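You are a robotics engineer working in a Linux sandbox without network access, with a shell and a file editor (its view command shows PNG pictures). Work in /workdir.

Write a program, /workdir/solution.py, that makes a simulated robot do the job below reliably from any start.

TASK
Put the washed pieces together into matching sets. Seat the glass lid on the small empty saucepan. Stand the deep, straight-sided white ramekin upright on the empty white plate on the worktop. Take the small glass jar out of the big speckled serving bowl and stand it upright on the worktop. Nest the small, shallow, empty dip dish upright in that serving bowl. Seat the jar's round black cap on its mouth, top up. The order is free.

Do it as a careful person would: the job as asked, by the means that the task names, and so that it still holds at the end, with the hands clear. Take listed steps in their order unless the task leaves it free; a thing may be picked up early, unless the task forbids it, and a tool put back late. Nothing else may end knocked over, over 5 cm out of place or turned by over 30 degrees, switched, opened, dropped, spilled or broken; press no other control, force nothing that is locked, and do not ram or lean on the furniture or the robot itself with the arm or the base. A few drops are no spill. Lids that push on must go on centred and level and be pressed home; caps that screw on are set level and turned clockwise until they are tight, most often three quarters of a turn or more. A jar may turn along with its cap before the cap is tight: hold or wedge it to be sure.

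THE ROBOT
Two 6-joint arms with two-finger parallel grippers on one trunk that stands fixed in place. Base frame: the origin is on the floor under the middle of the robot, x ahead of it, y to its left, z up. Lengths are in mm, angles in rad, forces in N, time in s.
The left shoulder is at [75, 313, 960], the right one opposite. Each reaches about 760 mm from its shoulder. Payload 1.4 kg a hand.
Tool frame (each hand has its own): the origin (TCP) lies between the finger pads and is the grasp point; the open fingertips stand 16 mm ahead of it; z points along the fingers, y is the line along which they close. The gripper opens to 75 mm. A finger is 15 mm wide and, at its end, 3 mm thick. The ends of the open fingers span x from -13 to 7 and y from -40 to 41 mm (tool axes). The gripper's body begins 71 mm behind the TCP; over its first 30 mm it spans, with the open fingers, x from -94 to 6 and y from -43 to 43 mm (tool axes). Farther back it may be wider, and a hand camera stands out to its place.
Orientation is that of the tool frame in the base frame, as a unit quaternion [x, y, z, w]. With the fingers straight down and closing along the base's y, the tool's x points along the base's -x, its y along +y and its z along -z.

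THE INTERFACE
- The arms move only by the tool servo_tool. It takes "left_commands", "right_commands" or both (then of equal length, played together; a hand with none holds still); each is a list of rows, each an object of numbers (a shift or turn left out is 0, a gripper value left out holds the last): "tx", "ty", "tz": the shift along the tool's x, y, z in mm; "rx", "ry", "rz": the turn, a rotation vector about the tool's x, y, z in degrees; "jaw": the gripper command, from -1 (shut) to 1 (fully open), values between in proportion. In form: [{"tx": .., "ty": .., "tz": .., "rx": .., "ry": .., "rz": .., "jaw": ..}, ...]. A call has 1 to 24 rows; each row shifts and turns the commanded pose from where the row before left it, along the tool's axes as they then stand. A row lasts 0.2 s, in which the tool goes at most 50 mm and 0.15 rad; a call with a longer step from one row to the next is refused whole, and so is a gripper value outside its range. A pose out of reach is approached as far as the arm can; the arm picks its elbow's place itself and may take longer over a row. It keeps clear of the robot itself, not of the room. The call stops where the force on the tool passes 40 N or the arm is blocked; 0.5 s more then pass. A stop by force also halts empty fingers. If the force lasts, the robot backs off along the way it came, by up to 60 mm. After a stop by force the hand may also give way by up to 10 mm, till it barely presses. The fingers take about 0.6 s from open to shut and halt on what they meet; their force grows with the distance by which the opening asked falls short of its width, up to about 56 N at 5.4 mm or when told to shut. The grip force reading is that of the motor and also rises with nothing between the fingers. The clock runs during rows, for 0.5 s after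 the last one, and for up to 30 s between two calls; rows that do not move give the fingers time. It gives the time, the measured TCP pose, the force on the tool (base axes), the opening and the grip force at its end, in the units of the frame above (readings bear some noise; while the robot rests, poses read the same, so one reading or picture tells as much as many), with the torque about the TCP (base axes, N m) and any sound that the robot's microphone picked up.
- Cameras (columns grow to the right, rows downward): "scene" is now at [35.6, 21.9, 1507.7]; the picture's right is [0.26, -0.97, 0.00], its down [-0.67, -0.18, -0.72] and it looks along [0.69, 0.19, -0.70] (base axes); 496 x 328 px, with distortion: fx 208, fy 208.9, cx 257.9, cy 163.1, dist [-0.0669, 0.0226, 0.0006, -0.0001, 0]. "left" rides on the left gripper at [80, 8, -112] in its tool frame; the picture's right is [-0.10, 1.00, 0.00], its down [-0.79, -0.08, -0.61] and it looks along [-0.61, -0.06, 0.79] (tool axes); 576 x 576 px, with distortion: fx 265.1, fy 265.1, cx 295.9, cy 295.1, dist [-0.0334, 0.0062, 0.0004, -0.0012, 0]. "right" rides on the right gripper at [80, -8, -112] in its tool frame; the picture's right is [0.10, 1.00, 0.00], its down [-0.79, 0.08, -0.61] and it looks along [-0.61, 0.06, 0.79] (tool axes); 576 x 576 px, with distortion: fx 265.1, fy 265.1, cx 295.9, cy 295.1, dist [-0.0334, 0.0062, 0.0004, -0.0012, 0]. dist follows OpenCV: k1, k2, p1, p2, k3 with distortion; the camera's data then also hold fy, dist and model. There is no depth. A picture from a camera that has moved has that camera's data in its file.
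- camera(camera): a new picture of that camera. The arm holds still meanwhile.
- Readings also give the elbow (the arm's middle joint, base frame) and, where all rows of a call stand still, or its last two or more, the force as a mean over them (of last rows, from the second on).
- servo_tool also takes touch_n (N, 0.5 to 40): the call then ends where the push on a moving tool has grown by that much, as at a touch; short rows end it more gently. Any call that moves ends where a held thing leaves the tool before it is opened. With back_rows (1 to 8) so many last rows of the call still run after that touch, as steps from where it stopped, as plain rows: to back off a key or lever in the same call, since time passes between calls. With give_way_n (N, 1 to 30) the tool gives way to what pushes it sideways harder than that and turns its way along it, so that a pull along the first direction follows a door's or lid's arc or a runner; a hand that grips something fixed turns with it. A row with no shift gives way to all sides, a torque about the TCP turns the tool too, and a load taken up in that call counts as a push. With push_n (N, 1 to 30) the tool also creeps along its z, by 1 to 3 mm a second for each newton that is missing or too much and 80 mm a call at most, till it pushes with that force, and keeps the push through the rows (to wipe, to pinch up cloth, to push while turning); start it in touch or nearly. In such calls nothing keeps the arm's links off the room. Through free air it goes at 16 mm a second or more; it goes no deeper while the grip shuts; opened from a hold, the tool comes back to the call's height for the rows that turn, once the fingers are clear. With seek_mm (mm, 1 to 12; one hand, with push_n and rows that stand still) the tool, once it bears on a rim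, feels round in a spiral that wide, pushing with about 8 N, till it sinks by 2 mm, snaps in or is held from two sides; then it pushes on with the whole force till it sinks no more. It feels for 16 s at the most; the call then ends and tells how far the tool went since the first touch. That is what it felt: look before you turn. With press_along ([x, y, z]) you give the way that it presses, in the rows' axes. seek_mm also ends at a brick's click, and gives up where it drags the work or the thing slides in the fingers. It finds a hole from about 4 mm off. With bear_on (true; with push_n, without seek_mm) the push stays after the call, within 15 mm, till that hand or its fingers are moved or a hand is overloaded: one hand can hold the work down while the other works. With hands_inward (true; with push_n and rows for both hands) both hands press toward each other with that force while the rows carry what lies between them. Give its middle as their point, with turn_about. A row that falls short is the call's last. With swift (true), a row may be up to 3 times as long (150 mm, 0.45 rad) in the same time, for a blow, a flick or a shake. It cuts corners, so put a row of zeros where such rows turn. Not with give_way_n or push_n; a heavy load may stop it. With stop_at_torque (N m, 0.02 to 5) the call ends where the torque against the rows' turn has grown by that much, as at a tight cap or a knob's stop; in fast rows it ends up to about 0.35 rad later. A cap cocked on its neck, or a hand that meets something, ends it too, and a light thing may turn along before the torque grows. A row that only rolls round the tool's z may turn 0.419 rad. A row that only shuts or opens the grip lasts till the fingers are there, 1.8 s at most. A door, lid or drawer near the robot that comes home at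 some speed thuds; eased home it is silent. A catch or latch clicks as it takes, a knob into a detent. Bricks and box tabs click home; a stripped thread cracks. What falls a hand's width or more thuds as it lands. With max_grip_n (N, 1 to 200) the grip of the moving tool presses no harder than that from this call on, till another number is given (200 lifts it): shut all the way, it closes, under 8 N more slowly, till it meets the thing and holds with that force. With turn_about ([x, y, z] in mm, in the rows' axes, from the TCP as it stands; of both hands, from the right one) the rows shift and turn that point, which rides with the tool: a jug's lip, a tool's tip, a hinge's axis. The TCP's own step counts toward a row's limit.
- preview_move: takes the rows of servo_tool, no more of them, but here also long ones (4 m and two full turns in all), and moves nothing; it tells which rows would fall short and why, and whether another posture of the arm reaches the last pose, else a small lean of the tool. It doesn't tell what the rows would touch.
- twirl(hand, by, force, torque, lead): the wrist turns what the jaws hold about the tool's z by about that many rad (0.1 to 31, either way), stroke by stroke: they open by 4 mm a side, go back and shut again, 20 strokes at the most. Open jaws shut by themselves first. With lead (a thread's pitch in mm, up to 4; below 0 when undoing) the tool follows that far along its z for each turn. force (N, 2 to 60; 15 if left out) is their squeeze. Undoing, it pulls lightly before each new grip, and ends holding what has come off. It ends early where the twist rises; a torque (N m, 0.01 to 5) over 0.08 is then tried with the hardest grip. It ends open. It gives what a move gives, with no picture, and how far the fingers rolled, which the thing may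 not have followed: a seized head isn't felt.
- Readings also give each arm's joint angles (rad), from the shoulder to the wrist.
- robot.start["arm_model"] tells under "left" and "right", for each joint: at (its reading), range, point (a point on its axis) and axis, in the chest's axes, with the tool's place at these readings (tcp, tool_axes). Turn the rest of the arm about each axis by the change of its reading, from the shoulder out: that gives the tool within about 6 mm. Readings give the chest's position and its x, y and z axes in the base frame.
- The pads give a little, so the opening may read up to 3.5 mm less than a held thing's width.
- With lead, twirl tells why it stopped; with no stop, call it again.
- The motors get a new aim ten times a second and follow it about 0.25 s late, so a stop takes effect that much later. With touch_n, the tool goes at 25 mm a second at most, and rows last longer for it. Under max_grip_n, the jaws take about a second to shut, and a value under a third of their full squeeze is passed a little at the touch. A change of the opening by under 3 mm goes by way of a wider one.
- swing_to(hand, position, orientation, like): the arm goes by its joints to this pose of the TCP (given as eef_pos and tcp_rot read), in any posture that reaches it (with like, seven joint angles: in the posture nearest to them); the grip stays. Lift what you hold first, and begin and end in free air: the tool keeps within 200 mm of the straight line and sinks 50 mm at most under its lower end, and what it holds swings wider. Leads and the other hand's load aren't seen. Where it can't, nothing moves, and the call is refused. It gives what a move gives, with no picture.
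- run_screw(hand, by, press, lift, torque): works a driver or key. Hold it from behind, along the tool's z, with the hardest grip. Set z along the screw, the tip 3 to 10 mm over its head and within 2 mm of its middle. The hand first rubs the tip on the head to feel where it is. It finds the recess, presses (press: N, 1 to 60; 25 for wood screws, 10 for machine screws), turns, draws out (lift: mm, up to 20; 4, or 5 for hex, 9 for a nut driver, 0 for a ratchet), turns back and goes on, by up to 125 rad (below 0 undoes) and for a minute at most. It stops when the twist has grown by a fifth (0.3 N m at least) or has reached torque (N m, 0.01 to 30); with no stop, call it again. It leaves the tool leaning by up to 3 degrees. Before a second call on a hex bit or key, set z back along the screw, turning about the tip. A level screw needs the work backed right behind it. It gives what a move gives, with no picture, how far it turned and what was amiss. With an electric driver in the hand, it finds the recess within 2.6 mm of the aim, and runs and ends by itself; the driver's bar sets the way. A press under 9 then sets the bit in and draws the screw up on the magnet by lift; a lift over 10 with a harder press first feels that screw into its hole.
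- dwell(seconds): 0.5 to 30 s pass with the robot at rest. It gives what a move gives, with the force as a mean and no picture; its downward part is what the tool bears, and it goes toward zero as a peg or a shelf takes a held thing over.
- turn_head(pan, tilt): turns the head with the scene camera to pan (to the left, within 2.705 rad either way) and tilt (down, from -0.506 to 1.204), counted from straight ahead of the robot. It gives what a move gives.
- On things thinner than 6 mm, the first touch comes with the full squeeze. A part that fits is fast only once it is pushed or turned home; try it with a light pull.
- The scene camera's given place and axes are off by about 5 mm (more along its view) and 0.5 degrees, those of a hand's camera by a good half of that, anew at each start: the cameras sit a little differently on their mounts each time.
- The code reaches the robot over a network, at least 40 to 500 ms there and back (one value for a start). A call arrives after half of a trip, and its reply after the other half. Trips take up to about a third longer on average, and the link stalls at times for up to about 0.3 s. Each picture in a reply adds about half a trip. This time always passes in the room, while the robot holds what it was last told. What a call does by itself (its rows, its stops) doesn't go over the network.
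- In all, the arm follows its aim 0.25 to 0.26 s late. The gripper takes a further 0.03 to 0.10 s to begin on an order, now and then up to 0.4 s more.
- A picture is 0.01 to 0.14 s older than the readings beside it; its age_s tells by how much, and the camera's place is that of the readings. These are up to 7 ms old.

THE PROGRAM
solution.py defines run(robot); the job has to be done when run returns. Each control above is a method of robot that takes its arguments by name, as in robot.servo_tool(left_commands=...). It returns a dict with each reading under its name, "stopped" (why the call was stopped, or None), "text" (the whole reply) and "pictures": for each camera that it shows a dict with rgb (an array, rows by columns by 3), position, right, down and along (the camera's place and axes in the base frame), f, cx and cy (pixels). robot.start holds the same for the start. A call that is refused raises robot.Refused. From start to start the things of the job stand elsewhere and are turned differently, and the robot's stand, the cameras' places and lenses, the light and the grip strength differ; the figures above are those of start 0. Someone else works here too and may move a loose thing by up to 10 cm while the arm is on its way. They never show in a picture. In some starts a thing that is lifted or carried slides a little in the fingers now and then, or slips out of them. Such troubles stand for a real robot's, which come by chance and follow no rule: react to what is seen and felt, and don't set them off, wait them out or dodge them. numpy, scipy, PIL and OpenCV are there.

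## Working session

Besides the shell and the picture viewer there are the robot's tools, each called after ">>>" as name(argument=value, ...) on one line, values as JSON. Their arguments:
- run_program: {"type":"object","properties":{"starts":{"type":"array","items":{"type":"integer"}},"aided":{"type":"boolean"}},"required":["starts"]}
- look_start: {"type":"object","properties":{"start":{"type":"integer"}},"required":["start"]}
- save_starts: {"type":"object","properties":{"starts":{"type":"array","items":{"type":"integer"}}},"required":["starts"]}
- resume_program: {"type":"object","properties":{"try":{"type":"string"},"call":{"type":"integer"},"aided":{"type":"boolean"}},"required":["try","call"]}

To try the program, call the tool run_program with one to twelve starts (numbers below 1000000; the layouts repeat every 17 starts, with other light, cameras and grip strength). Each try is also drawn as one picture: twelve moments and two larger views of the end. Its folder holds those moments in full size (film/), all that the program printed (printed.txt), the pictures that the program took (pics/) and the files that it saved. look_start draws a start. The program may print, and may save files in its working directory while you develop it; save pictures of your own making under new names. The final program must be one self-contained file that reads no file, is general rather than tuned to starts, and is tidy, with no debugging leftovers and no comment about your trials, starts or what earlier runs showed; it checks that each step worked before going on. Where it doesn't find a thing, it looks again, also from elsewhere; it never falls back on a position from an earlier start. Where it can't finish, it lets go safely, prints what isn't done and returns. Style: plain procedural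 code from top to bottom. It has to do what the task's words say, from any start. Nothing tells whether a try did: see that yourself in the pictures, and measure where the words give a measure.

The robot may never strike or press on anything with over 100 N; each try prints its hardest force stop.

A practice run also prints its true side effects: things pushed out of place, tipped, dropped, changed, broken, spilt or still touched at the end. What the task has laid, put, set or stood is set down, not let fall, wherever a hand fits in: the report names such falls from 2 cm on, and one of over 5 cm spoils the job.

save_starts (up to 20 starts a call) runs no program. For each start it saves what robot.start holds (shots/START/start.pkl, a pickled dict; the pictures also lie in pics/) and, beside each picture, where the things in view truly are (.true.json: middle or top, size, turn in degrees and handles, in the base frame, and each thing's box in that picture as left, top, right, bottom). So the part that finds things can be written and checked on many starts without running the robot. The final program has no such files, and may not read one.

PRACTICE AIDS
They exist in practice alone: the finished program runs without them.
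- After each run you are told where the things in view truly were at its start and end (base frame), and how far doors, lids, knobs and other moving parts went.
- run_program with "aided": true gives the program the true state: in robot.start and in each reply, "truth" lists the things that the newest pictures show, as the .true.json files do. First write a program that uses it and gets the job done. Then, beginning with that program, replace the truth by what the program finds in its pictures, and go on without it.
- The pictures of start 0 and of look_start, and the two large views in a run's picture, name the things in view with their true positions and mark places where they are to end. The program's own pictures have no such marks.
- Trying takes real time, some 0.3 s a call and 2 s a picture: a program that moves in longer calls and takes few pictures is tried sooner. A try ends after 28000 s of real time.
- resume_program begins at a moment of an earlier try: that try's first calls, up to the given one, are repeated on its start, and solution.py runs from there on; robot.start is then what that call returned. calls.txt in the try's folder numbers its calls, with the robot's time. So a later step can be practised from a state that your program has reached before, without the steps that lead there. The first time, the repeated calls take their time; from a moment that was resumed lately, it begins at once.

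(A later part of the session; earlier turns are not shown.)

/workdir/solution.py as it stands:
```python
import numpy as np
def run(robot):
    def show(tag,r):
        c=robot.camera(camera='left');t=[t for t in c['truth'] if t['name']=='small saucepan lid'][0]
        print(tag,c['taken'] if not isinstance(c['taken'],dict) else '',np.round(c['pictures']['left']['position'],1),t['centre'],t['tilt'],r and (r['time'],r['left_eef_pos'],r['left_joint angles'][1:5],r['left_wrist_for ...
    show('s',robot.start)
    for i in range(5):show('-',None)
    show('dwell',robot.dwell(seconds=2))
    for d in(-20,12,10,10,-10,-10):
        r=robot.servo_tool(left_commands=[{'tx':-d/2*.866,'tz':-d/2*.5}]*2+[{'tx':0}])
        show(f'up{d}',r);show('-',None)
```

```bash
cd /workdir/dev; ls; cat mk.sh; cat p1.py
```

```text
an6.py
an6b.py
an6c.py
base0.py
cal1.py
cal2.py
cal3.py
data.py
det1.py
ex1.py
ex2.py
ex3.py
f1.py
f2.py
g1.py
grid.py
kin.py
lays.py
load.py
mk.sh
off.py
ov.py
p1.py
p2.py
p3.py
prof.py
ringmap.py
show.py
t1.py
t2.py
t3.py
t4.py
t5.py
t6.py
vis0.py
wrap.py
#!/bin/bash
cd /workdir/dev
if [ "$1" = final ]; then cat p1.py p2.py p3.py > ../solution.py; else cat p1.py p2.py p3.py wrap.py > ../solution.py; fi
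python -m py_compile ../solution.py && wc -l ../solution.py
"""Puts the washed pieces together: lid on pan, ramekin on plate, jar out and capped, dish in bowl.

All the pieces are bodies of revolution. Their outlines are fitted to the edges in every picture, and
one Gaussian belief holds where they are and how far the arms and cameras are off their readings.
Lengths are in mm, angles in rad unless named otherwise, and poses are 4 x 4 matrices.
"""
import cv2
import numpy as np
from numpy.linalg import inv, norm

TOP = 900.0
SIDE = {'left': 1, 'right': -1}

# Half sections (radius, height, 1 where the corner shows as a crease), from the foot outward and up.
PROFILES = {
    'bowl': [(0, 0, 0), (39, 0, 0), (46.5, 5, 0), (70.3, 20.4, 0), (87.8, 38, 0), (100.9, 61, 0),
             (105.8, 83.5, 1), (105, 85, 0), (103.2, 85, 0), (102.3, 83.8, 1), (96.5, 61, 0), (84, 40, 0),
             (67, 23, 0), (42, 8, 0), (0, 7, 0)],
    'plate': [(0, 0, 0), (60, 0, 0), (69, 3.5, 0), (86, 9.2, 0), (100.2, 18.6, 1), (99.2, 20, 0), (96, 19, 0),
              (85, 12.5, 0), (62, 7, 0), (0, 7, 0)],
    'pan': [(0, 0, 0), (75, 0, 0), (81, 2.5, 0), (84, 9, 0), (84, 88, 0), (87.5, 92.3, 1), (86.3, 93.7, 0),
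            (84, 91, 0), (82, 87, 1), (81.5, 5, 0), (0, 4, 0)],
    'lid': [(0, 0, 0), (78, 0, 0), (79, 7, 0), (89.5, 7.2, 0), (89.9, 10.5, 1), (82, 13.7, 1), (50, 23.5, 0),
            (11.5, 31.5, 1), (9.5, 37.5, 0), (11, 43.5, 0), (18.8, 47.7, 0), (20.7, 52, 0), (20.2, 55.2, 0),
            (17, 57.3, 0), (12, 58, 1), (0, 58, 0)],
    'cap': [(0, 0, 0), (25.2, 0, 0), (24.7, 11, 0), (23, 12.5, 0), (0, 12.5, 0)],
    'ramekin': [(0, 0, 0), (41.3, 0, 0), (42.7, 2, 0), (43.8, 36, 0), (45, 37.3, 0), (45, 44.8, 1),
                (43.9, 46, 0), (41.6, 46, 0), (40.6, 44.7, 1), (38.5, 6, 0), (0, 5, 0)],
    'dish': [(0, 0, 0), (24, 0, 0), (27.5, 3, 0), (35.2, 10, 0), (39.3, 16.5, 0), (42.4, 28.8, 1), (41.7, 30, 0),
             (40.3, 30, 0), (39.6, 28.8, 1), (36.5, 17.5, 0), (32.5, 11.5, 0), (23, 5, 0), (0, 4, 0)],
    'jar': [(0, 0, 0), (27.5, 0, 0), (30, 4, 0), (30, 53, 1), (29.7, 58, 0), (27, 65, 0), (24.2, 70, 1),
            (22.8, 76, 0), (23, 80, 0), (22.2, 85.2, 1), (20, 86, 0), (0, 86, 0)],
}
# What each loose piece can rest on besides the worktop: that thing, the height there, the room to the sides.
SEATS = {'lid': ('pan', 86.5, 8), 'ramekin': ('plate', 8, 45), 'dish': ('bowl', 7, 30), 'jar': ('bowl', 7, 25),
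         'cap': ('jar', 76, 6)}
# What marks each thing: the least fit of its outline, the greatest brightness of its middle and the range of
# that of its face (both against the surroundings), and the range of its face against its rim.
LOOKS = {'bowl': (.34, 1.3, (.7, 1.3), (0, 9)), 'plate': (.36, 1.5, (.85, 1.5), (0, 9)),
         'pan': (.25, .85, (.2, .75), (0, 9)), 'lid': (.19, .6, (.55, 1.05), (0, 9)),
         'jar': (.14, 1.2, (.6, 1.3), (0, 9)), 'cap': (.5, .9, (0, .5), (0, 9)),
         'ramekin': (.22, 1.0, (.45, 1.0), (0, .84)), 'dish': (.24, 1.4, (.6, 1.3), (.9, 9))}

# Edges of the right hand's fingers as its camera sees them: side, then (x, y beyond the pad, z) in tool axes.
FINGER_EDGES = [(-1, [(8.7, 2.1, 7.7), (7.7, 6.6, -14.2), (8.0, 22.0, -51.6), (6.4, 23.2, -68.2)]),
                (1, [(8.0, 1.9, 7.8), (8.6, 5.6, -15.8), (8.2, 22.8, -55.6)]),
                (-1, [(-9.0, 0, 11.3), (-43.9, 0, -44.6)]), (1, [(-9.8, 0, 11.9), (-47.2, 0, -42.5)])]
FINGER_HULL = np.array([(5, -2, 19), (5, 5, 19), (-11, -2, 15), (-11, 5, 15), (10, -2, 8), (10, 9, -15),
                        (10, -2, -65), (10, 25, -53), (10, 25, -65), (-60, -2, -60), (-60, 25, -60)], float)

# The belief: six numbers for each entry, with their spread before anything is seen.
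SPREADS = {'scene': [4, 4, 6, .008, .008, .008]}
for side in SIDE:
    SPREADS[side, 'joints'] = [.012, .025, .025, .04, .015, .015]
    SPREADS[side, 'tool'] = [3, 3, 3, .025, .025, .025]
    SPREADS[side, 'flex'] = [2, 2, 2, .007, .007, .007]
    SPREADS[side, 'mount'] = [2, 2, 3.3, .005, .005, .005]
STANDING = [6, 6, .3, .002, .002, .002]
SPREADS.update({name: STANDING for name in PROFILES})
SLOT = {key: slice(6 * i, 6 * i + 6) for i, key in enumerate(SPREADS)}
OUTLINE_ERROR = np.diag(np.square([.3, .3, .4, .006, .006, .006]))

SUPPORT = .4

# The joints' friction as an angle, the first joint's play, and the joints' ranges with a margin.
FRICTION = np.array([.0035, .0105, .0075, .0055, .0037, .0055])
PLAY = np.array([.003, 0, 0, 0, 0, 0])
LOWEST = np.array([-2.4, -1.4, .46, -1.5, -1.5, -2.0])
HIGHEST = np.array([2.4, 1.9, 2.9, 1.5, 1.5, 2.0])

# How each piece is pinched: radius and height of the pinch, depth of the fingertips below it, the opening to
# come with, the range of the opening that holds it, and the tilts and leans of the tool (degrees) to choose from.
PINCHES = {'lid': (0, 52, None, 75, (33, 46), range(30, 90, 5), (0,)),
           'jar': (0, 50, 17, 75, (52, 64), range(25, 70, 5), (0,)),
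           'cap': (0, 7, 6, 75, (44, 54), range(15, 55, 5), (0,)),
           'ramekin': (41.5, 40, 17, 40, (.5, 14), range(25, 70, 5), (0,)),
           'dish': (38.3, 24, 9, 28, (.3, 13), range(25, 60, 5), (12, 6, 0))}
PAD = np.array([(8, -68), (8, -15), (8.5, 8), (5, 16.5), (-9.5, 12), (-46, -43), (-80, -68)], float)

belief, arms, things, shapes, worktop = {}, {}, {}, {}, {}


class Setback(Exception):
    """A step did not work: its arguments are why, and the thing that was missed, if any."""


# ---------------------------------------------------------------- poses and the arm

def frame(shift=(0, 0, 0), turn=(0, 0, 0)):
    pose = np.eye(4)
    pose[:3, :3] = cv2.Rodrigues(np.array(turn, float))[0]
    pose[:3, 3] = shift
    return pose


def twist(pose):
    return np.r_[pose[:3, 3], cv2.Rodrigues(pose[:3, :3].copy())[0].ravel()]


def carry_points(pose, points):
    return points @ pose[:3, :3].T + pose[:3, 3]


def tool_frame(place, heading, tilt, lean=0):
    """A tool that points down, is tilted away from the robot and leant sideways (degrees)."""
    return (frame(place, (0, 0, np.radians(heading))) @ frame(turn=(np.radians(lean), 0, 0))
            @ frame(turn=(0, -np.radians(tilt), 0)) @ np.diag([-1., 1, -1, 1]))


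def shoulder(hand):
    return np.array([60., 300 * SIDE[hand], 960])


def forward(hand, q):
    return (frame(shoulder(hand), (0, 0, q[0])) @ frame((20, 0, 0), (0, q[1], 0))
            @ frame((0, 0, 264), (0, q[2] - .2402, 0)) @ frame((0, 0, 252.2), (0, q[3] + .2402, 0))
            @ frame((0, 0, 74), (-q[4], 0, 0)) @ frame(turn=(0, 0, q[5])) @ frame((44, 0, 166.4)))


def inverse(hand, pose):
    """The joint angles for a tool pose, and the span from shoulder to wrist that it needs."""
    across, along = pose[:3, 0], pose[:3, 2]
    wrist = pose[:3, 3] - 166.4 * along - 44 * across - shoulder(hand)
    base = np.arctan2(wrist[1], wrist[0])
    out = np.array([np.cos(base), np.sin(base), 0])
    pitch = np.arctan2(along @ out, along[2]) % (2 * np.pi)
    ahead, up = wrist @ out - 20 - 74 * np.sin(pitch), wrist[2] - 74 * np.cos(pitch)
    span = np.hypot(ahead, up)
    bend = np.arccos(np.clip((span ** 2 - 264 ** 2 - 252.2 ** 2) / (2 * 264 * 252.2), -1, 1))
    upper = np.arctan2(ahead, up) - np.arctan2(252.2 * np.sin(bend), 264 + 252.2 * np.cos(bend))
    unrolled = out * np.cos(pitch) - (0, 0, np.sin(pitch))
    return np.array([base, upper, bend + .2402, pitch - upper - bend - .2402,
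                     np.arcsin(np.clip(along[1] * out[0] - along[0] * out[1], -1, 1)),
                     np.arctan2(np.linalg.det([unrolled, across, along]), unrolled @ across)]), span


# ---------------------------------------------------------------- the belief

def offset(key, state=None):
    values = (belief['mean'] if state is None else state)[SLOT[key]]
    return frame(values[:3], values[3:])


def tool_pose(hand, state=None, joints=None):
    """Where the tool truly is, at the present joint readings or at given ones."""
    state = belief['mean'] if state is None else state
    joints = arms[hand]['joints'] + arms[hand]['slack'] if joints is None else joints
    return (forward(hand, joints + state[SLOT[hand, 'joints']])
            @ offset((hand, 'tool'), state) @ offset((hand, 'flex'), state))


def thing_pose(name, state=None):
    thing = things[name]
    base = tool_pose(thing['hand'], state) if thing['hand'] else frame(thing['at'])
    return base @ offset(name, state) @ thing['grip']


def place_of(name):
    return thing_pose(name)[:3, 3]


def camera_pose(view, state=None):
    camera = view['camera']
    if camera == 'scene':
        return view['given'] @ offset('scene', state)
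    return tool_pose(camera, state) @ arms[camera]['mount'] @ offset((camera, 'mount'), state)


def seen_pose(view, name, state):
    pose = tool_pose(view['camera'], state) if name == 'fingers' else thing_pose(name, state)
    return inv(camera_pose(view, state)) @ pose


def forget(key, keep=0.0, spread=None):
    """Lets an entry of the belief fall back toward zero and toward its spread."""
    slot = SLOT[key]
    belief['mean'][slot] *= keep
    belief['cov'][slot] *= keep
    belief['cov'][:, slot] *= keep
    loosen(key, np.sqrt(1 - keep ** 2) * np.array(SPREADS[key] if spread is None else spread))


def loosen(key, spread):
    belief['cov'][SLOT[key], SLOT[key]] += np.diag(np.square(spread))


def set_standing(name, place, on=None, spread=STANDING):
    things[name] = {'hand': None, 'at': np.array(place, float), 'grip': np.eye(4), 'on': on}
    forget(name, spread=spread)


# ---------------------------------------------------------------- shapes

def make_shape(profile):
    radius, height, crease = np.array(profile, float).T
    normal = np.c_[np.diff(height), -np.diff(radius)]
    solid = np.zeros((int(4 * height.max()) + 321, int(4 * radius.max()) + 161), np.uint8)
    cv2.fillPoly(solid, [np.round(64 * np.c_[radius, height + 40]).astype(np.int32)], 1, shift=4)
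    field = (cv2.distanceTransform(1 - solid, cv2.DIST_L2, 5) - cv2.distanceTransform(solid, cv2.DIST_L2, 5)) / 4
    return {'r': radius, 'z': height, 'crease': crease > 0, 'normal': normal / norm(normal, axis=1)[:, None],
            'field': field, 'radius': radius.max(), 'height': height.max()}


def distance(shape, points):
    """How far points (in the thing's own axes) are from its surface, up to about 40 mm."""
    field = shape['field']
    row = np.clip(4 * points[..., 2] + 160.5, 0, field.shape[0] - 1).astype(int)
    column = np.minimum(4 * np.hypot(points[..., 0], points[..., 1]) + .5, field.shape[1] - 1).astype(int)
    return field[row, column]


def hidden(shape, points, eye, slack):
    length = norm(eye - points, axis=1)
    ray = (eye - points) / length[:, None]
    middle, reach = np.array([0, 0, shape['height'] / 2]), np.hypot(shape['radius'], shape['height'] / 2)
    closest = ((middle - points) * ray).sum(1)
    near = (norm(points + closest[:, None] * ray - middle, axis=1) < reach) & (closest > -reach)
    steps = np.clip(closest[near, None] + np.arange(-reach, reach, 1.5), 1.5, length[near, None])
    result = np.zeros(len(points), bool)
    result[near] = (distance(shape, points[near, None] + steps[..., None] * ray[near, None]) < slack).any(1)
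    return result


def contour(shape, eye, gap):
    """Points and tangents of the silhouettes and creases that are seen from the eye."""
    r, z, n = shape['r'], shape['z'], shape['normal']
    away, bearing = np.hypot(eye[0], eye[1]) + 1e-6, np.arctan2(eye[1], eye[0])
    found = []
    for i in range(1, len(r) - 1):
        count = max(12, int(2 * np.pi * r[i] / gap))
        angle = (np.arange(count) + .5) * 2 * np.pi / count
        before, after = (n[j, 0] * (away * np.cos(angle) - r[i]) + n[j, 1] * (eye[2] - z[i]) for j in (i - 1, i))
        convex = n[i - 1, 0] * n[i, 1] > n[i - 1, 1] * n[i, 0]
        angle = bearing + angle[(before * after < 0) & convex | shape['crease'][i] & ((before > 0) | (after > 0))]
        cos, sin = np.cos(angle), np.sin(angle)
        found.append(np.c_[r[i] * cos, r[i] * sin, z[i] + 0 * cos, -sin, cos, 0 * cos])
    for i in np.flatnonzero(n[:, 0] > .05):
        grazing = (r[i] - n[i, 1] * (eye[2] - z[i]) / n[i, 0]) / away
        count = round(np.hypot(r[i + 1] - r[i], z[i + 1] - z[i]) / gap)
        if abs(grazing) < 1 and count:
            share = (np.arange(count) + .5) / count
            radius, height = r[i] + share * (r[i + 1] - r[i]), z[i] + share * (z[i + 1] - z[i])
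            for angle in (bearing + np.arccos(grazing), bearing - np.arccos(grazing)):
                cos, sin = np.cos(angle), np.sin(angle)
                tangent = np.tile([-n[i, 1] * cos, -n[i, 1] * sin, n[i, 0]], (count, 1))
                found.append(np.c_[radius * cos, radius * sin, height, tangent])
    found = np.vstack(found)
    found = found[~hidden(shape, found[:, :3], eye, -.45)]
    return found[:, :3], found[:, 3:]


def finger_contour(hand):
    points, tangents = [], []
    for side, corners in FINGER_EDGES:
        corners = (np.array(corners) + (0, arms[hand]['opening'] / 2, 0)) * (1, -side * SIDE[hand], 1)
        for start, end in zip(corners, corners[1:]):
            points.append(start + np.linspace(.1, .9, 12)[:, None] * (end - start))
            tangents.append(np.tile((end - start) / norm(end - start), (12, 1)))
    return np.vstack(points), np.vstack(tangents)


# ---------------------------------------------------------------- pictures

def project(view, points):
    lens = view['picture']
    k1, k2, p1, p2 = lens['dist'][:4]
    depth = np.maximum(points[..., 2], 1e-3)
    x, y = points[..., 0] / depth, points[..., 1] / depth
    square = np.minimum(x * x + y * y, 9)
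    gain = 1 + k1 * square + k2 * square ** 2
    pixels = np.stack([lens['f'] * (x * gain + 2 * p1 * x * y + p2 * (square + 2 * x * x)) + lens['cx'],
                       lens['fy'] * (y * gain + 2 * p2 * x * y + p1 * (square + 2 * y * y)) + lens['cy']], -1)
    pixels[(depth < 20) | (square > 3.5)] = -1e4
    return pixels


def sample(image, pixels):
    flat = pixels.astype(np.float32).reshape(len(pixels), -1, 2)
    values = cv2.remap(image, flat, None, cv2.INTER_LINEAR)
    return values.reshape(pixels.shape[:-1] + image.shape[2:])


def given_pose(picture):
    pose = frame(picture['position'])
    left, _, right = np.linalg.svd(np.array([picture['right'], picture['down'], picture['along']], float).T)
    pose[:3, :3] = left @ right
    return pose


def make_view(camera, picture):
    """A picture with its colour gradients, its edge directions and the part that the hand leaves free."""
    rgb = picture['rgb'].astype(np.float32)
    grey = rgb.mean(2)
    mixed = cv2.GaussianBlur(rgb, (0, 0), .8) @ np.float32([[1 / 3, .5, .7], [1 / 3, .5, -.7], [1 / 3, -1, 0]])
    level = 8 * (cv2.GaussianBlur(grey, (0, 0), 8)[..., None] + 25)
    gx, gy = cv2.Sobel(mixed, -1, 1, 0) / level, cv2.Sobel(mixed, -1, 0, 1) / level
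    energy = (gx * gx + gy * gy).sum(2)
    noise = 4 * np.median(energy) + .004 ** 2
    scale = energy + noise + .7 * cv2.GaussianBlur(energy, (0, 0), 3)
    free = np.zeros(grey.shape, np.float32)
    free[4:-4, 4:-4] = 1
    view = {'camera': camera, 'picture': picture, 'given': given_pose(picture), 'grey': grey, 'gx': gx, 'gy': gy,
            'noise': noise, 'free': free}
    if camera in arms:
        to_camera = inv(arms[camera]['mount'] @ offset((camera, 'mount')))
        for side in (-1, 1):
            hull = (FINGER_HULL + (0, arms[camera]['opening'] / 2, 0)) * (1, side, 1)
            pixels = project(view, carry_points(to_camera, hull))
            cv2.fillConvexPoly(free, cv2.convexHull(np.round(pixels).astype(np.int32)), 0)
        free[378:, 60:520] = 0
    view['lines'] = np.dstack([(gx * gx - gy * gy).sum(2), (2 * gx * gy).sum(2)]) * (free / scale)[..., None]
    return view


def agreement(lines, pixels, normal):
    """How well the picture's edges run along an outline: 1 along it, -1 across it."""
    found = sample(lines, pixels)
    return found[..., 0] * (normal[:, 0] ** 2 - normal[:, 1] ** 2) + found[..., 1] * 2 * normal[:, 0] * normal[:, 1]


def outlines(view, state, names, spacing=4):
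    """The visible outline of each thing in the picture, and how it shifts with a twist of that thing."""
    focal = view['picture']['f']
    poses = {name: seen_pose(view, name, state) for name in {*things, *names}}
    result = {}
    for name in names:
        pose = poses[name]
        if name == 'fingers':
            gap, (points, tangents) = 3, finger_contour(view['camera'])
        else:
            gap = max(1.5, spacing * norm(pose[:3, 3]) / focal)
            points, tangents = contour(shapes[name], inv(pose)[:3, 3], gap)
            keep = sample(view['free'], project(view, carry_points(pose, points))[:, None])[:, 0] > .99
            for other in things:
                if other != name:
                    back = inv(poses[other])
                    keep[keep] = ~hidden(shapes[other], carry_points(back @ pose, points[keep]), back[:3, 3], .3)
            points, tangents = points[keep], tangents[keep]
        if len(points) < 8:
            continue
        seen = carry_points(pose, points)
        pixels = project(view, seen)
        shift = np.stack([100 * (project(view, seen + .01 * axis) - pixels) for axis in pose[:3, :3].T], 2)
        run = np.einsum('pij,pj->pi', shift, tangents)
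        length = norm(run, axis=1) + 1e-9
        result[name] = {'pixels': pixels, 'normal': run[:, ::-1] * (1, -1) / length[:, None],
                        'shift': np.dstack([shift, np.cross(points[:, None], shift)]),
                        'weight': np.minimum(length * gap / spacing, 1), 'blur': .3 * focal / seen[:, 2]}
    return result


def edges_near(view, outline, reach):
    """Offsets and strengths of the edges that run beside each point of an outline."""
    steps = np.arange(-reach, reach + .01, .5)
    normal = outline['normal'][:, None]
    tangent = normal[..., ::-1] * (-1, 1)
    pixels = (outline['pixels'][:, None] + steps[:, None] * normal)[:, :, None]
    pixels = pixels + np.array([[-1.5], [0], [1.5]]) * tangent[:, None]
    gx, gy = sample(view['gx'], pixels).mean(2), sample(view['gy'], pixels).mean(2)
    across, along = (((gx * way[..., :1] + gy * way[..., 1:]) ** 2).sum(2) for way in (normal, tangent))
    size = np.sqrt(across)
    before, here, after = size[:, :-2], size[:, 1:-1], size[:, 2:]
    peak = (here >= before) & (here > after)
    offsets = steps[1:-1] + .25 * peak * (before - after) / np.minimum(before - 2 * here + after, -1e-9)
    around = cv2.GaussianBlur(across, (0, 1), sigmaX=5, borderType=cv2.BORDER_REPLICATE)
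    strength = np.maximum(across - 2 * along, 0) / (across + view['noise'] + .7 * around)
    return offsets, strength[:, 1:-1] * peak


def slopes(view, names):
    """How each thing's pose in the camera changes with the belief."""
    state, camera = belief['mean'], view['camera']
    result = {}
    for name in names:
        back = inv(seen_pose(view, name, state))
        result[name] = np.zeros((6, len(state)))
        for key, slot in SLOT.items():
            if key in (name, camera) or key[0] == camera:
                for i in range(slot.start, slot.stop):
                    moved = state.copy()
                    moved[i] += 1e-4
                    result[name][:, i] = twist(back @ seen_pose(view, name, moved)) / 1e-4
    return result


def rough_fit(view, state, cov, names, slope):
    """Draws many guesses about a state and keeps the one whose outlines lie best on the edges."""
    values, vectors = np.linalg.eigh(cov)
    draws = np.random.default_rng(0).standard_normal((2500, len(state))) @ (vectors * np.sqrt(abs(values))).T
    draws[0] = 0
    for scale, blur in ((1.2, 2.5), (.45, 1.8), (.2, 1.2)):
        lines = cv2.GaussianBlur(view['lines'], (0, 0), blur)
        score = np.zeros(len(draws))
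        for name, outline in outlines(view, state, names, 8).items():
            moves = scale * draws @ slope[name].T @ outline['shift'].reshape(-1, 6).T
            pixels = outline['pixels'] + moves.reshape(len(draws), -1, 2)
            score += agreement(lines, pixels, outline['normal']) @ outline['weight']
        state = state + scale * draws[score.argmax()]
    return state


def fine_fit(view, state, names, slope, widths):
    """Pulls the outlines onto the edges. Gives the new belief, each outline's support and an overall score."""
    prior = inv(belief['cov'])
    for width in widths:
        found = outlines(view, state, names)
        edges = {name: edges_near(view, outline, 3 * width + 2) for name, outline in found.items()}
        step = np.zeros(len(state))
        for _ in range(5):
            stiffness, pull = prior.copy(), prior @ (belief['mean'] - state)
            support, score = {}, 0
            for name, outline in found.items():
                offsets, strength = edges[name]
                rows = np.einsum('pi,pij->pj', outline['normal'], outline['shift'])
                sigma = np.hypot(width, outline['blur'])
                miss = (offsets - (rows @ (slope[name] @ step))[:, None]) / sigma[:, None]
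                votes = strength * np.exp(-.5 * miss ** 2)
                total = votes.sum(1) + 1e-9
                matched = outline['weight'] * total / (total + .15)
                weighted = rows.T * .3 * matched / sigma ** 2
                local = weighted @ rows
                damped = slope[name].T @ inv(np.eye(6) + local @ OUTLINE_ERROR)
                stiffness += damped @ local @ slope[name]
                pull += damped @ weighted @ ((votes * offsets).sum(1) / total)
                support[name] = (matched.sum() / outline['weight'].sum(), outline['weight'].sum())
                score += matched.sum()
            step = np.linalg.solve(stiffness, pull)
        state = state + step
    change = state - belief['mean']
    return {'mean': state, 'cov': inv(stiffness), 'support': support, 'score': score - .5 * change @ prior @ change}


def fit(view, wanted=()):
    """The belief that best explains a picture, tried from the present one and from a wide search."""
    names = list(things)
    slope = slopes(view, names)
    state = rough_fit(view, belief['mean'], belief['cov'], [n for n in names if not things[n]['hand']], slope)
    for name in wanted:
        own = np.zeros_like(belief['cov'])
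        own[SLOT[name], SLOT[name]] = belief['cov'][SLOT[name], SLOT[name]]
        state = rough_fit(view, state, own, [name], slope)
    fits = [fine_fit(view, start, names, slope, (2.5, 1.5, .9)) for start in (belief['mean'], state)]
    return max(fits, key=lambda result: result['score'])


def adopt(result):
    belief['mean'], belief['cov'] = result['mean'], (result['cov'] + result['cov'].T) / 2


def calibrate_mount(view, widths):
    """Finds how the hand's camera sits on its mount from where the open fingers show."""
    slope = slopes(view, ['fingers'])
    adopt(fine_fit(view, belief['mean'], ['fingers'], slope, widths))


def read(reply):
    """Takes the arms' readings from a reply, and follows the play in the first joint."""
    for hand, arm in arms.items():
        angle, flip = reply[hand + '_joint angles'], -SIDE[hand]
        joints = np.array([flip * angle[0], angle[1], angle[3], angle[4], flip * (np.pi / 2 - angle[5]),
                           flip * angle[6]])
        change = joints - arm.get('joints', joints)
        arm['slack'] = np.clip(arm['slack'] - change, -PLAY, PLAY)
        arm['joints'], arm['opening'] = joints, reply[hand + '_opening']


def begin(start):
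    for table in (belief, arms, things, worktop):
        table.clear()
    worktop['ruled out'] = []
    shapes.update({name: make_shape(profile) for name, profile in PROFILES.items()})
    belief['cov'] = np.diag(np.square(np.concatenate(list(SPREADS.values()))))
    belief['mean'] = np.zeros(len(belief['cov']))
    arms.update({hand: {'slack': np.zeros(6), 'way': np.zeros(6), 'known': False} for hand in SIDE})
    read(start)
    for hand, arm in arms.items():
        arm['aim'], arm['looked'] = arm['joints'].copy(), forward(hand, arm['joints'])
        arm['mount'] = inv(arm['looked']) @ given_pose(start['pictures'][hand])
        calibrate_mount(make_view(hand, start['pictures'][hand]), (8, 6, 4, 2.5, 1.5, 1))


def drift(hand):
    """What was known of the arm's bending fades with the way that it has gone since its last picture."""
    pose = forward(hand, arms[hand]['joints'])
    gone = twist(inv(arms[hand]['looked']) @ pose)
    forget((hand, 'flex'), np.exp(-(norm(gone[:3]) + 150 * norm(gone[3:]) + 3) / 250))
    arms[hand]['looked'] = pose
```

```bash
cd /workdir/dev; cat p2.py
```

```text
# ---------------------------------------------------------------- finding things

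def grey_at(view, points):
    """The picture's brightness at points of the room; not a number where it does not show them."""
    pixels = project(view, carry_points(inv(camera_pose(view)), points))
    return np.where(sample(view['free'], pixels) > .99, sample(view['grey'], pixels), np.nan)


def grid(xs, ys, height):
    return np.stack(np.meshgrid(xs, ys, [height], indexing='ij'), -1)[:, :, 0]


def innermost_rise(across, grey):
    """Where the brightness last steps up along a whole line."""
    step = np.median(np.nan_to_num(np.log((grey[6:] + 5) / (grey[:-6] + 5))), axis=1)
    if step.max() < .1:
        return None
    last = np.flatnonzero(step >= .1)[-1]
    return across[3 + max(range(max(last - 6, 0), last + 1), key=lambda i: step[i])]


def find_worktop(view):
    """Finds the front and right edges of the worktop. Tells whether both show."""
    xs, ys = np.arange(180, 600, 2.), np.arange(-760, -60, 2.)
    front = innermost_rise(xs, grey_at(view, grid(xs, np.arange(-240, 240, 4.), TOP)))
    right = front and innermost_rise(ys, grey_at(view, grid(front + np.arange(10, 700, 4.), ys, TOP)).T)
    if right:
        worktop.update(front=front, right=right)
    return bool(right)


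def outline_scores(view, name, xs, ys, height):
    """How well the thing's outline fits the picture at each place of a grid."""
    camera = camera_pose(view)
    back, shape = inv(camera), shapes[name]
    scores = np.zeros((len(xs), len(ys)))
    for i in range(0, len(xs), 24):
        for j in range(0, len(ys), 24):
            places = grid(xs[i:i + 24], ys[j:j + 24], height)
            middle = places.mean((0, 1))
            points, tangents = contour(shape, camera[:3, 3] - middle, max(shape['radius'] / 7, 4))
            run = (project(view, carry_points(back, middle + points + .1 * tangents))
                   - project(view, carry_points(back, middle + points)))
            length = norm(run, axis=1) + 1e-9
            pixels = project(view, carry_points(back, places.reshape(-1, 1, 3) + points))
            along = agreement(view['lines'], pixels, run[:, ::-1] * (1, -1) / length[:, None])
            scores[i:i + 24, j:j + 24] = (along @ length / length.sum()).reshape(places.shape[:2])
    return scores


def ring(radius, height, count=16):
    angle = np.arange(count) * 2 * np.pi / count
    return np.c_[radius * np.cos(angle), radius * np.sin(angle), np.full(count, height)]


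def tone_misfit(view, name, place):
    """How much darker or lighter the place is than the thing would be."""
    def tones(radius, height):
        return np.nan_to_num(grey_at(view, place + ring(radius, height))) + 1

    radius, height = shapes[name]['radius'], shapes[name]['height']
    around = np.percentile(tones(radius + 25, 0), 75)
    middle, face = np.median(tones(.1 * radius, height)), np.median(tones(.6 * radius, height))
    rim = np.median(np.max([tones(radius - inset, height) for inset in (1, 2.5, 4)], axis=0))
    _, lightest, on_worktop, on_rim = LOOKS[name]
    return max(0, middle / around - lightest, on_worktop[0] - face / around, face / around - on_worktop[1],
               2 * (on_rim[0] - face / rim), 2 * (face / rim - on_rim[1]))


def candidates(view, name):
    """The best places for a thing, as (score, place, what it rests on): on the worktop or on its seat."""
    step = 3.5 if view['camera'] == 'scene' else 2.5
    areas = [(worktop['front'] + np.arange(0, 480, step), worktop['right'] + np.arange(0, 820, step), TOP, None)]
    seat, height, room = SEATS.get(name, (None, 0, 0))
    if seat in things:
        x, y, z = place_of(seat)
        areas.append((x + np.arange(-room, room, 2.), y + np.arange(-room, room, 2.), z + height, seat))
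    found = []
    for xs, ys, height, on in areas:
        scores = outline_scores(view, name, xs, ys, height)
        peaks = np.argwhere(scores == cv2.dilate(scores, np.ones((9, 9))))
        for i, j in sorted(peaks, key=lambda peak: -scores[tuple(peak)])[:12]:
            place = np.array([xs[i], ys[j], height])
            if min(norm((place - shoulder(hand))[:2]) for hand in SIDE) < 800:
                found.append((scores[i, j] - tone_misfit(view, name, place), place, on))
    return sorted(found, key=lambda entry: -entry[0])


def has_room(name, place, on):
    """Whether a thing could stand there without running into another one."""
    return all(norm((place - place_of(other))[:2]) > shapes[name]['radius'] + shapes[other]['radius'] - 30
               for other, thing in things.items()
               if other not in (name, on) and thing['on'] != name and not thing['hand'])


def shows(result, name):
    support, length = result['support'].get(name, (0, 0))
    return length >= 8 and support >= SUPPORT


def find_missing(view):
    """Searches a picture for each thing whose place is not known."""
    for name in LOOKS:
        if name in things:
            continue
        for score, place, on in candidates(view, name):
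            tried = any(other == name and norm(place - spot) < 15 for other, spot in worktop['ruled out'])
            if score + .05 * bool(on) >= LOOKS[name][0] and not tried and has_room(name, place, on):
                set_standing(name, place, on)
                break


def take_view(robot, camera):
    if camera in arms:
        drift(camera)
    return make_view(camera, robot.camera(camera=camera)['pictures'][camera])


def search_scene(robot):
    """Checks the known things in a picture of the head's camera, and finds the others."""
    view = take_view(robot, 'scene')
    if 'front' not in worktop and not find_worktop(view):
        return
    if things:
        result = fit(view)
        for name in [name for name in result['support'] if not shows(result, name) and not things[name]['hand']]:
            del things[name]
    find_missing(view)
    if things:
        adopt(fit(view))


def look(robot, hand, *wanted):
    """Updates the belief from the hand's camera. The wanted things have to show where they are thought to be."""
    view = take_view(robot, hand)
    for name in wanted:
        loosen(name, [1.5, .3, 1.5, .01, .04, .01] if things[name]['hand'] else [2, 2, 0, 0, 0, 0])
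    if arms[hand]['opening'] > 72 and not held_by(hand):
        calibrate_mount(view, (1.5, 1))
    result = fit(view, wanted)
    for name in wanted:
        if not shows(result, name):
            raise Setback(f'the {name} is not where it was thought to be', name)
    adopt(result)
    arms[hand]['known'] = True


def held_by(hand):
    return next((name for name, thing in things.items() if thing['hand'] == hand), None)
```

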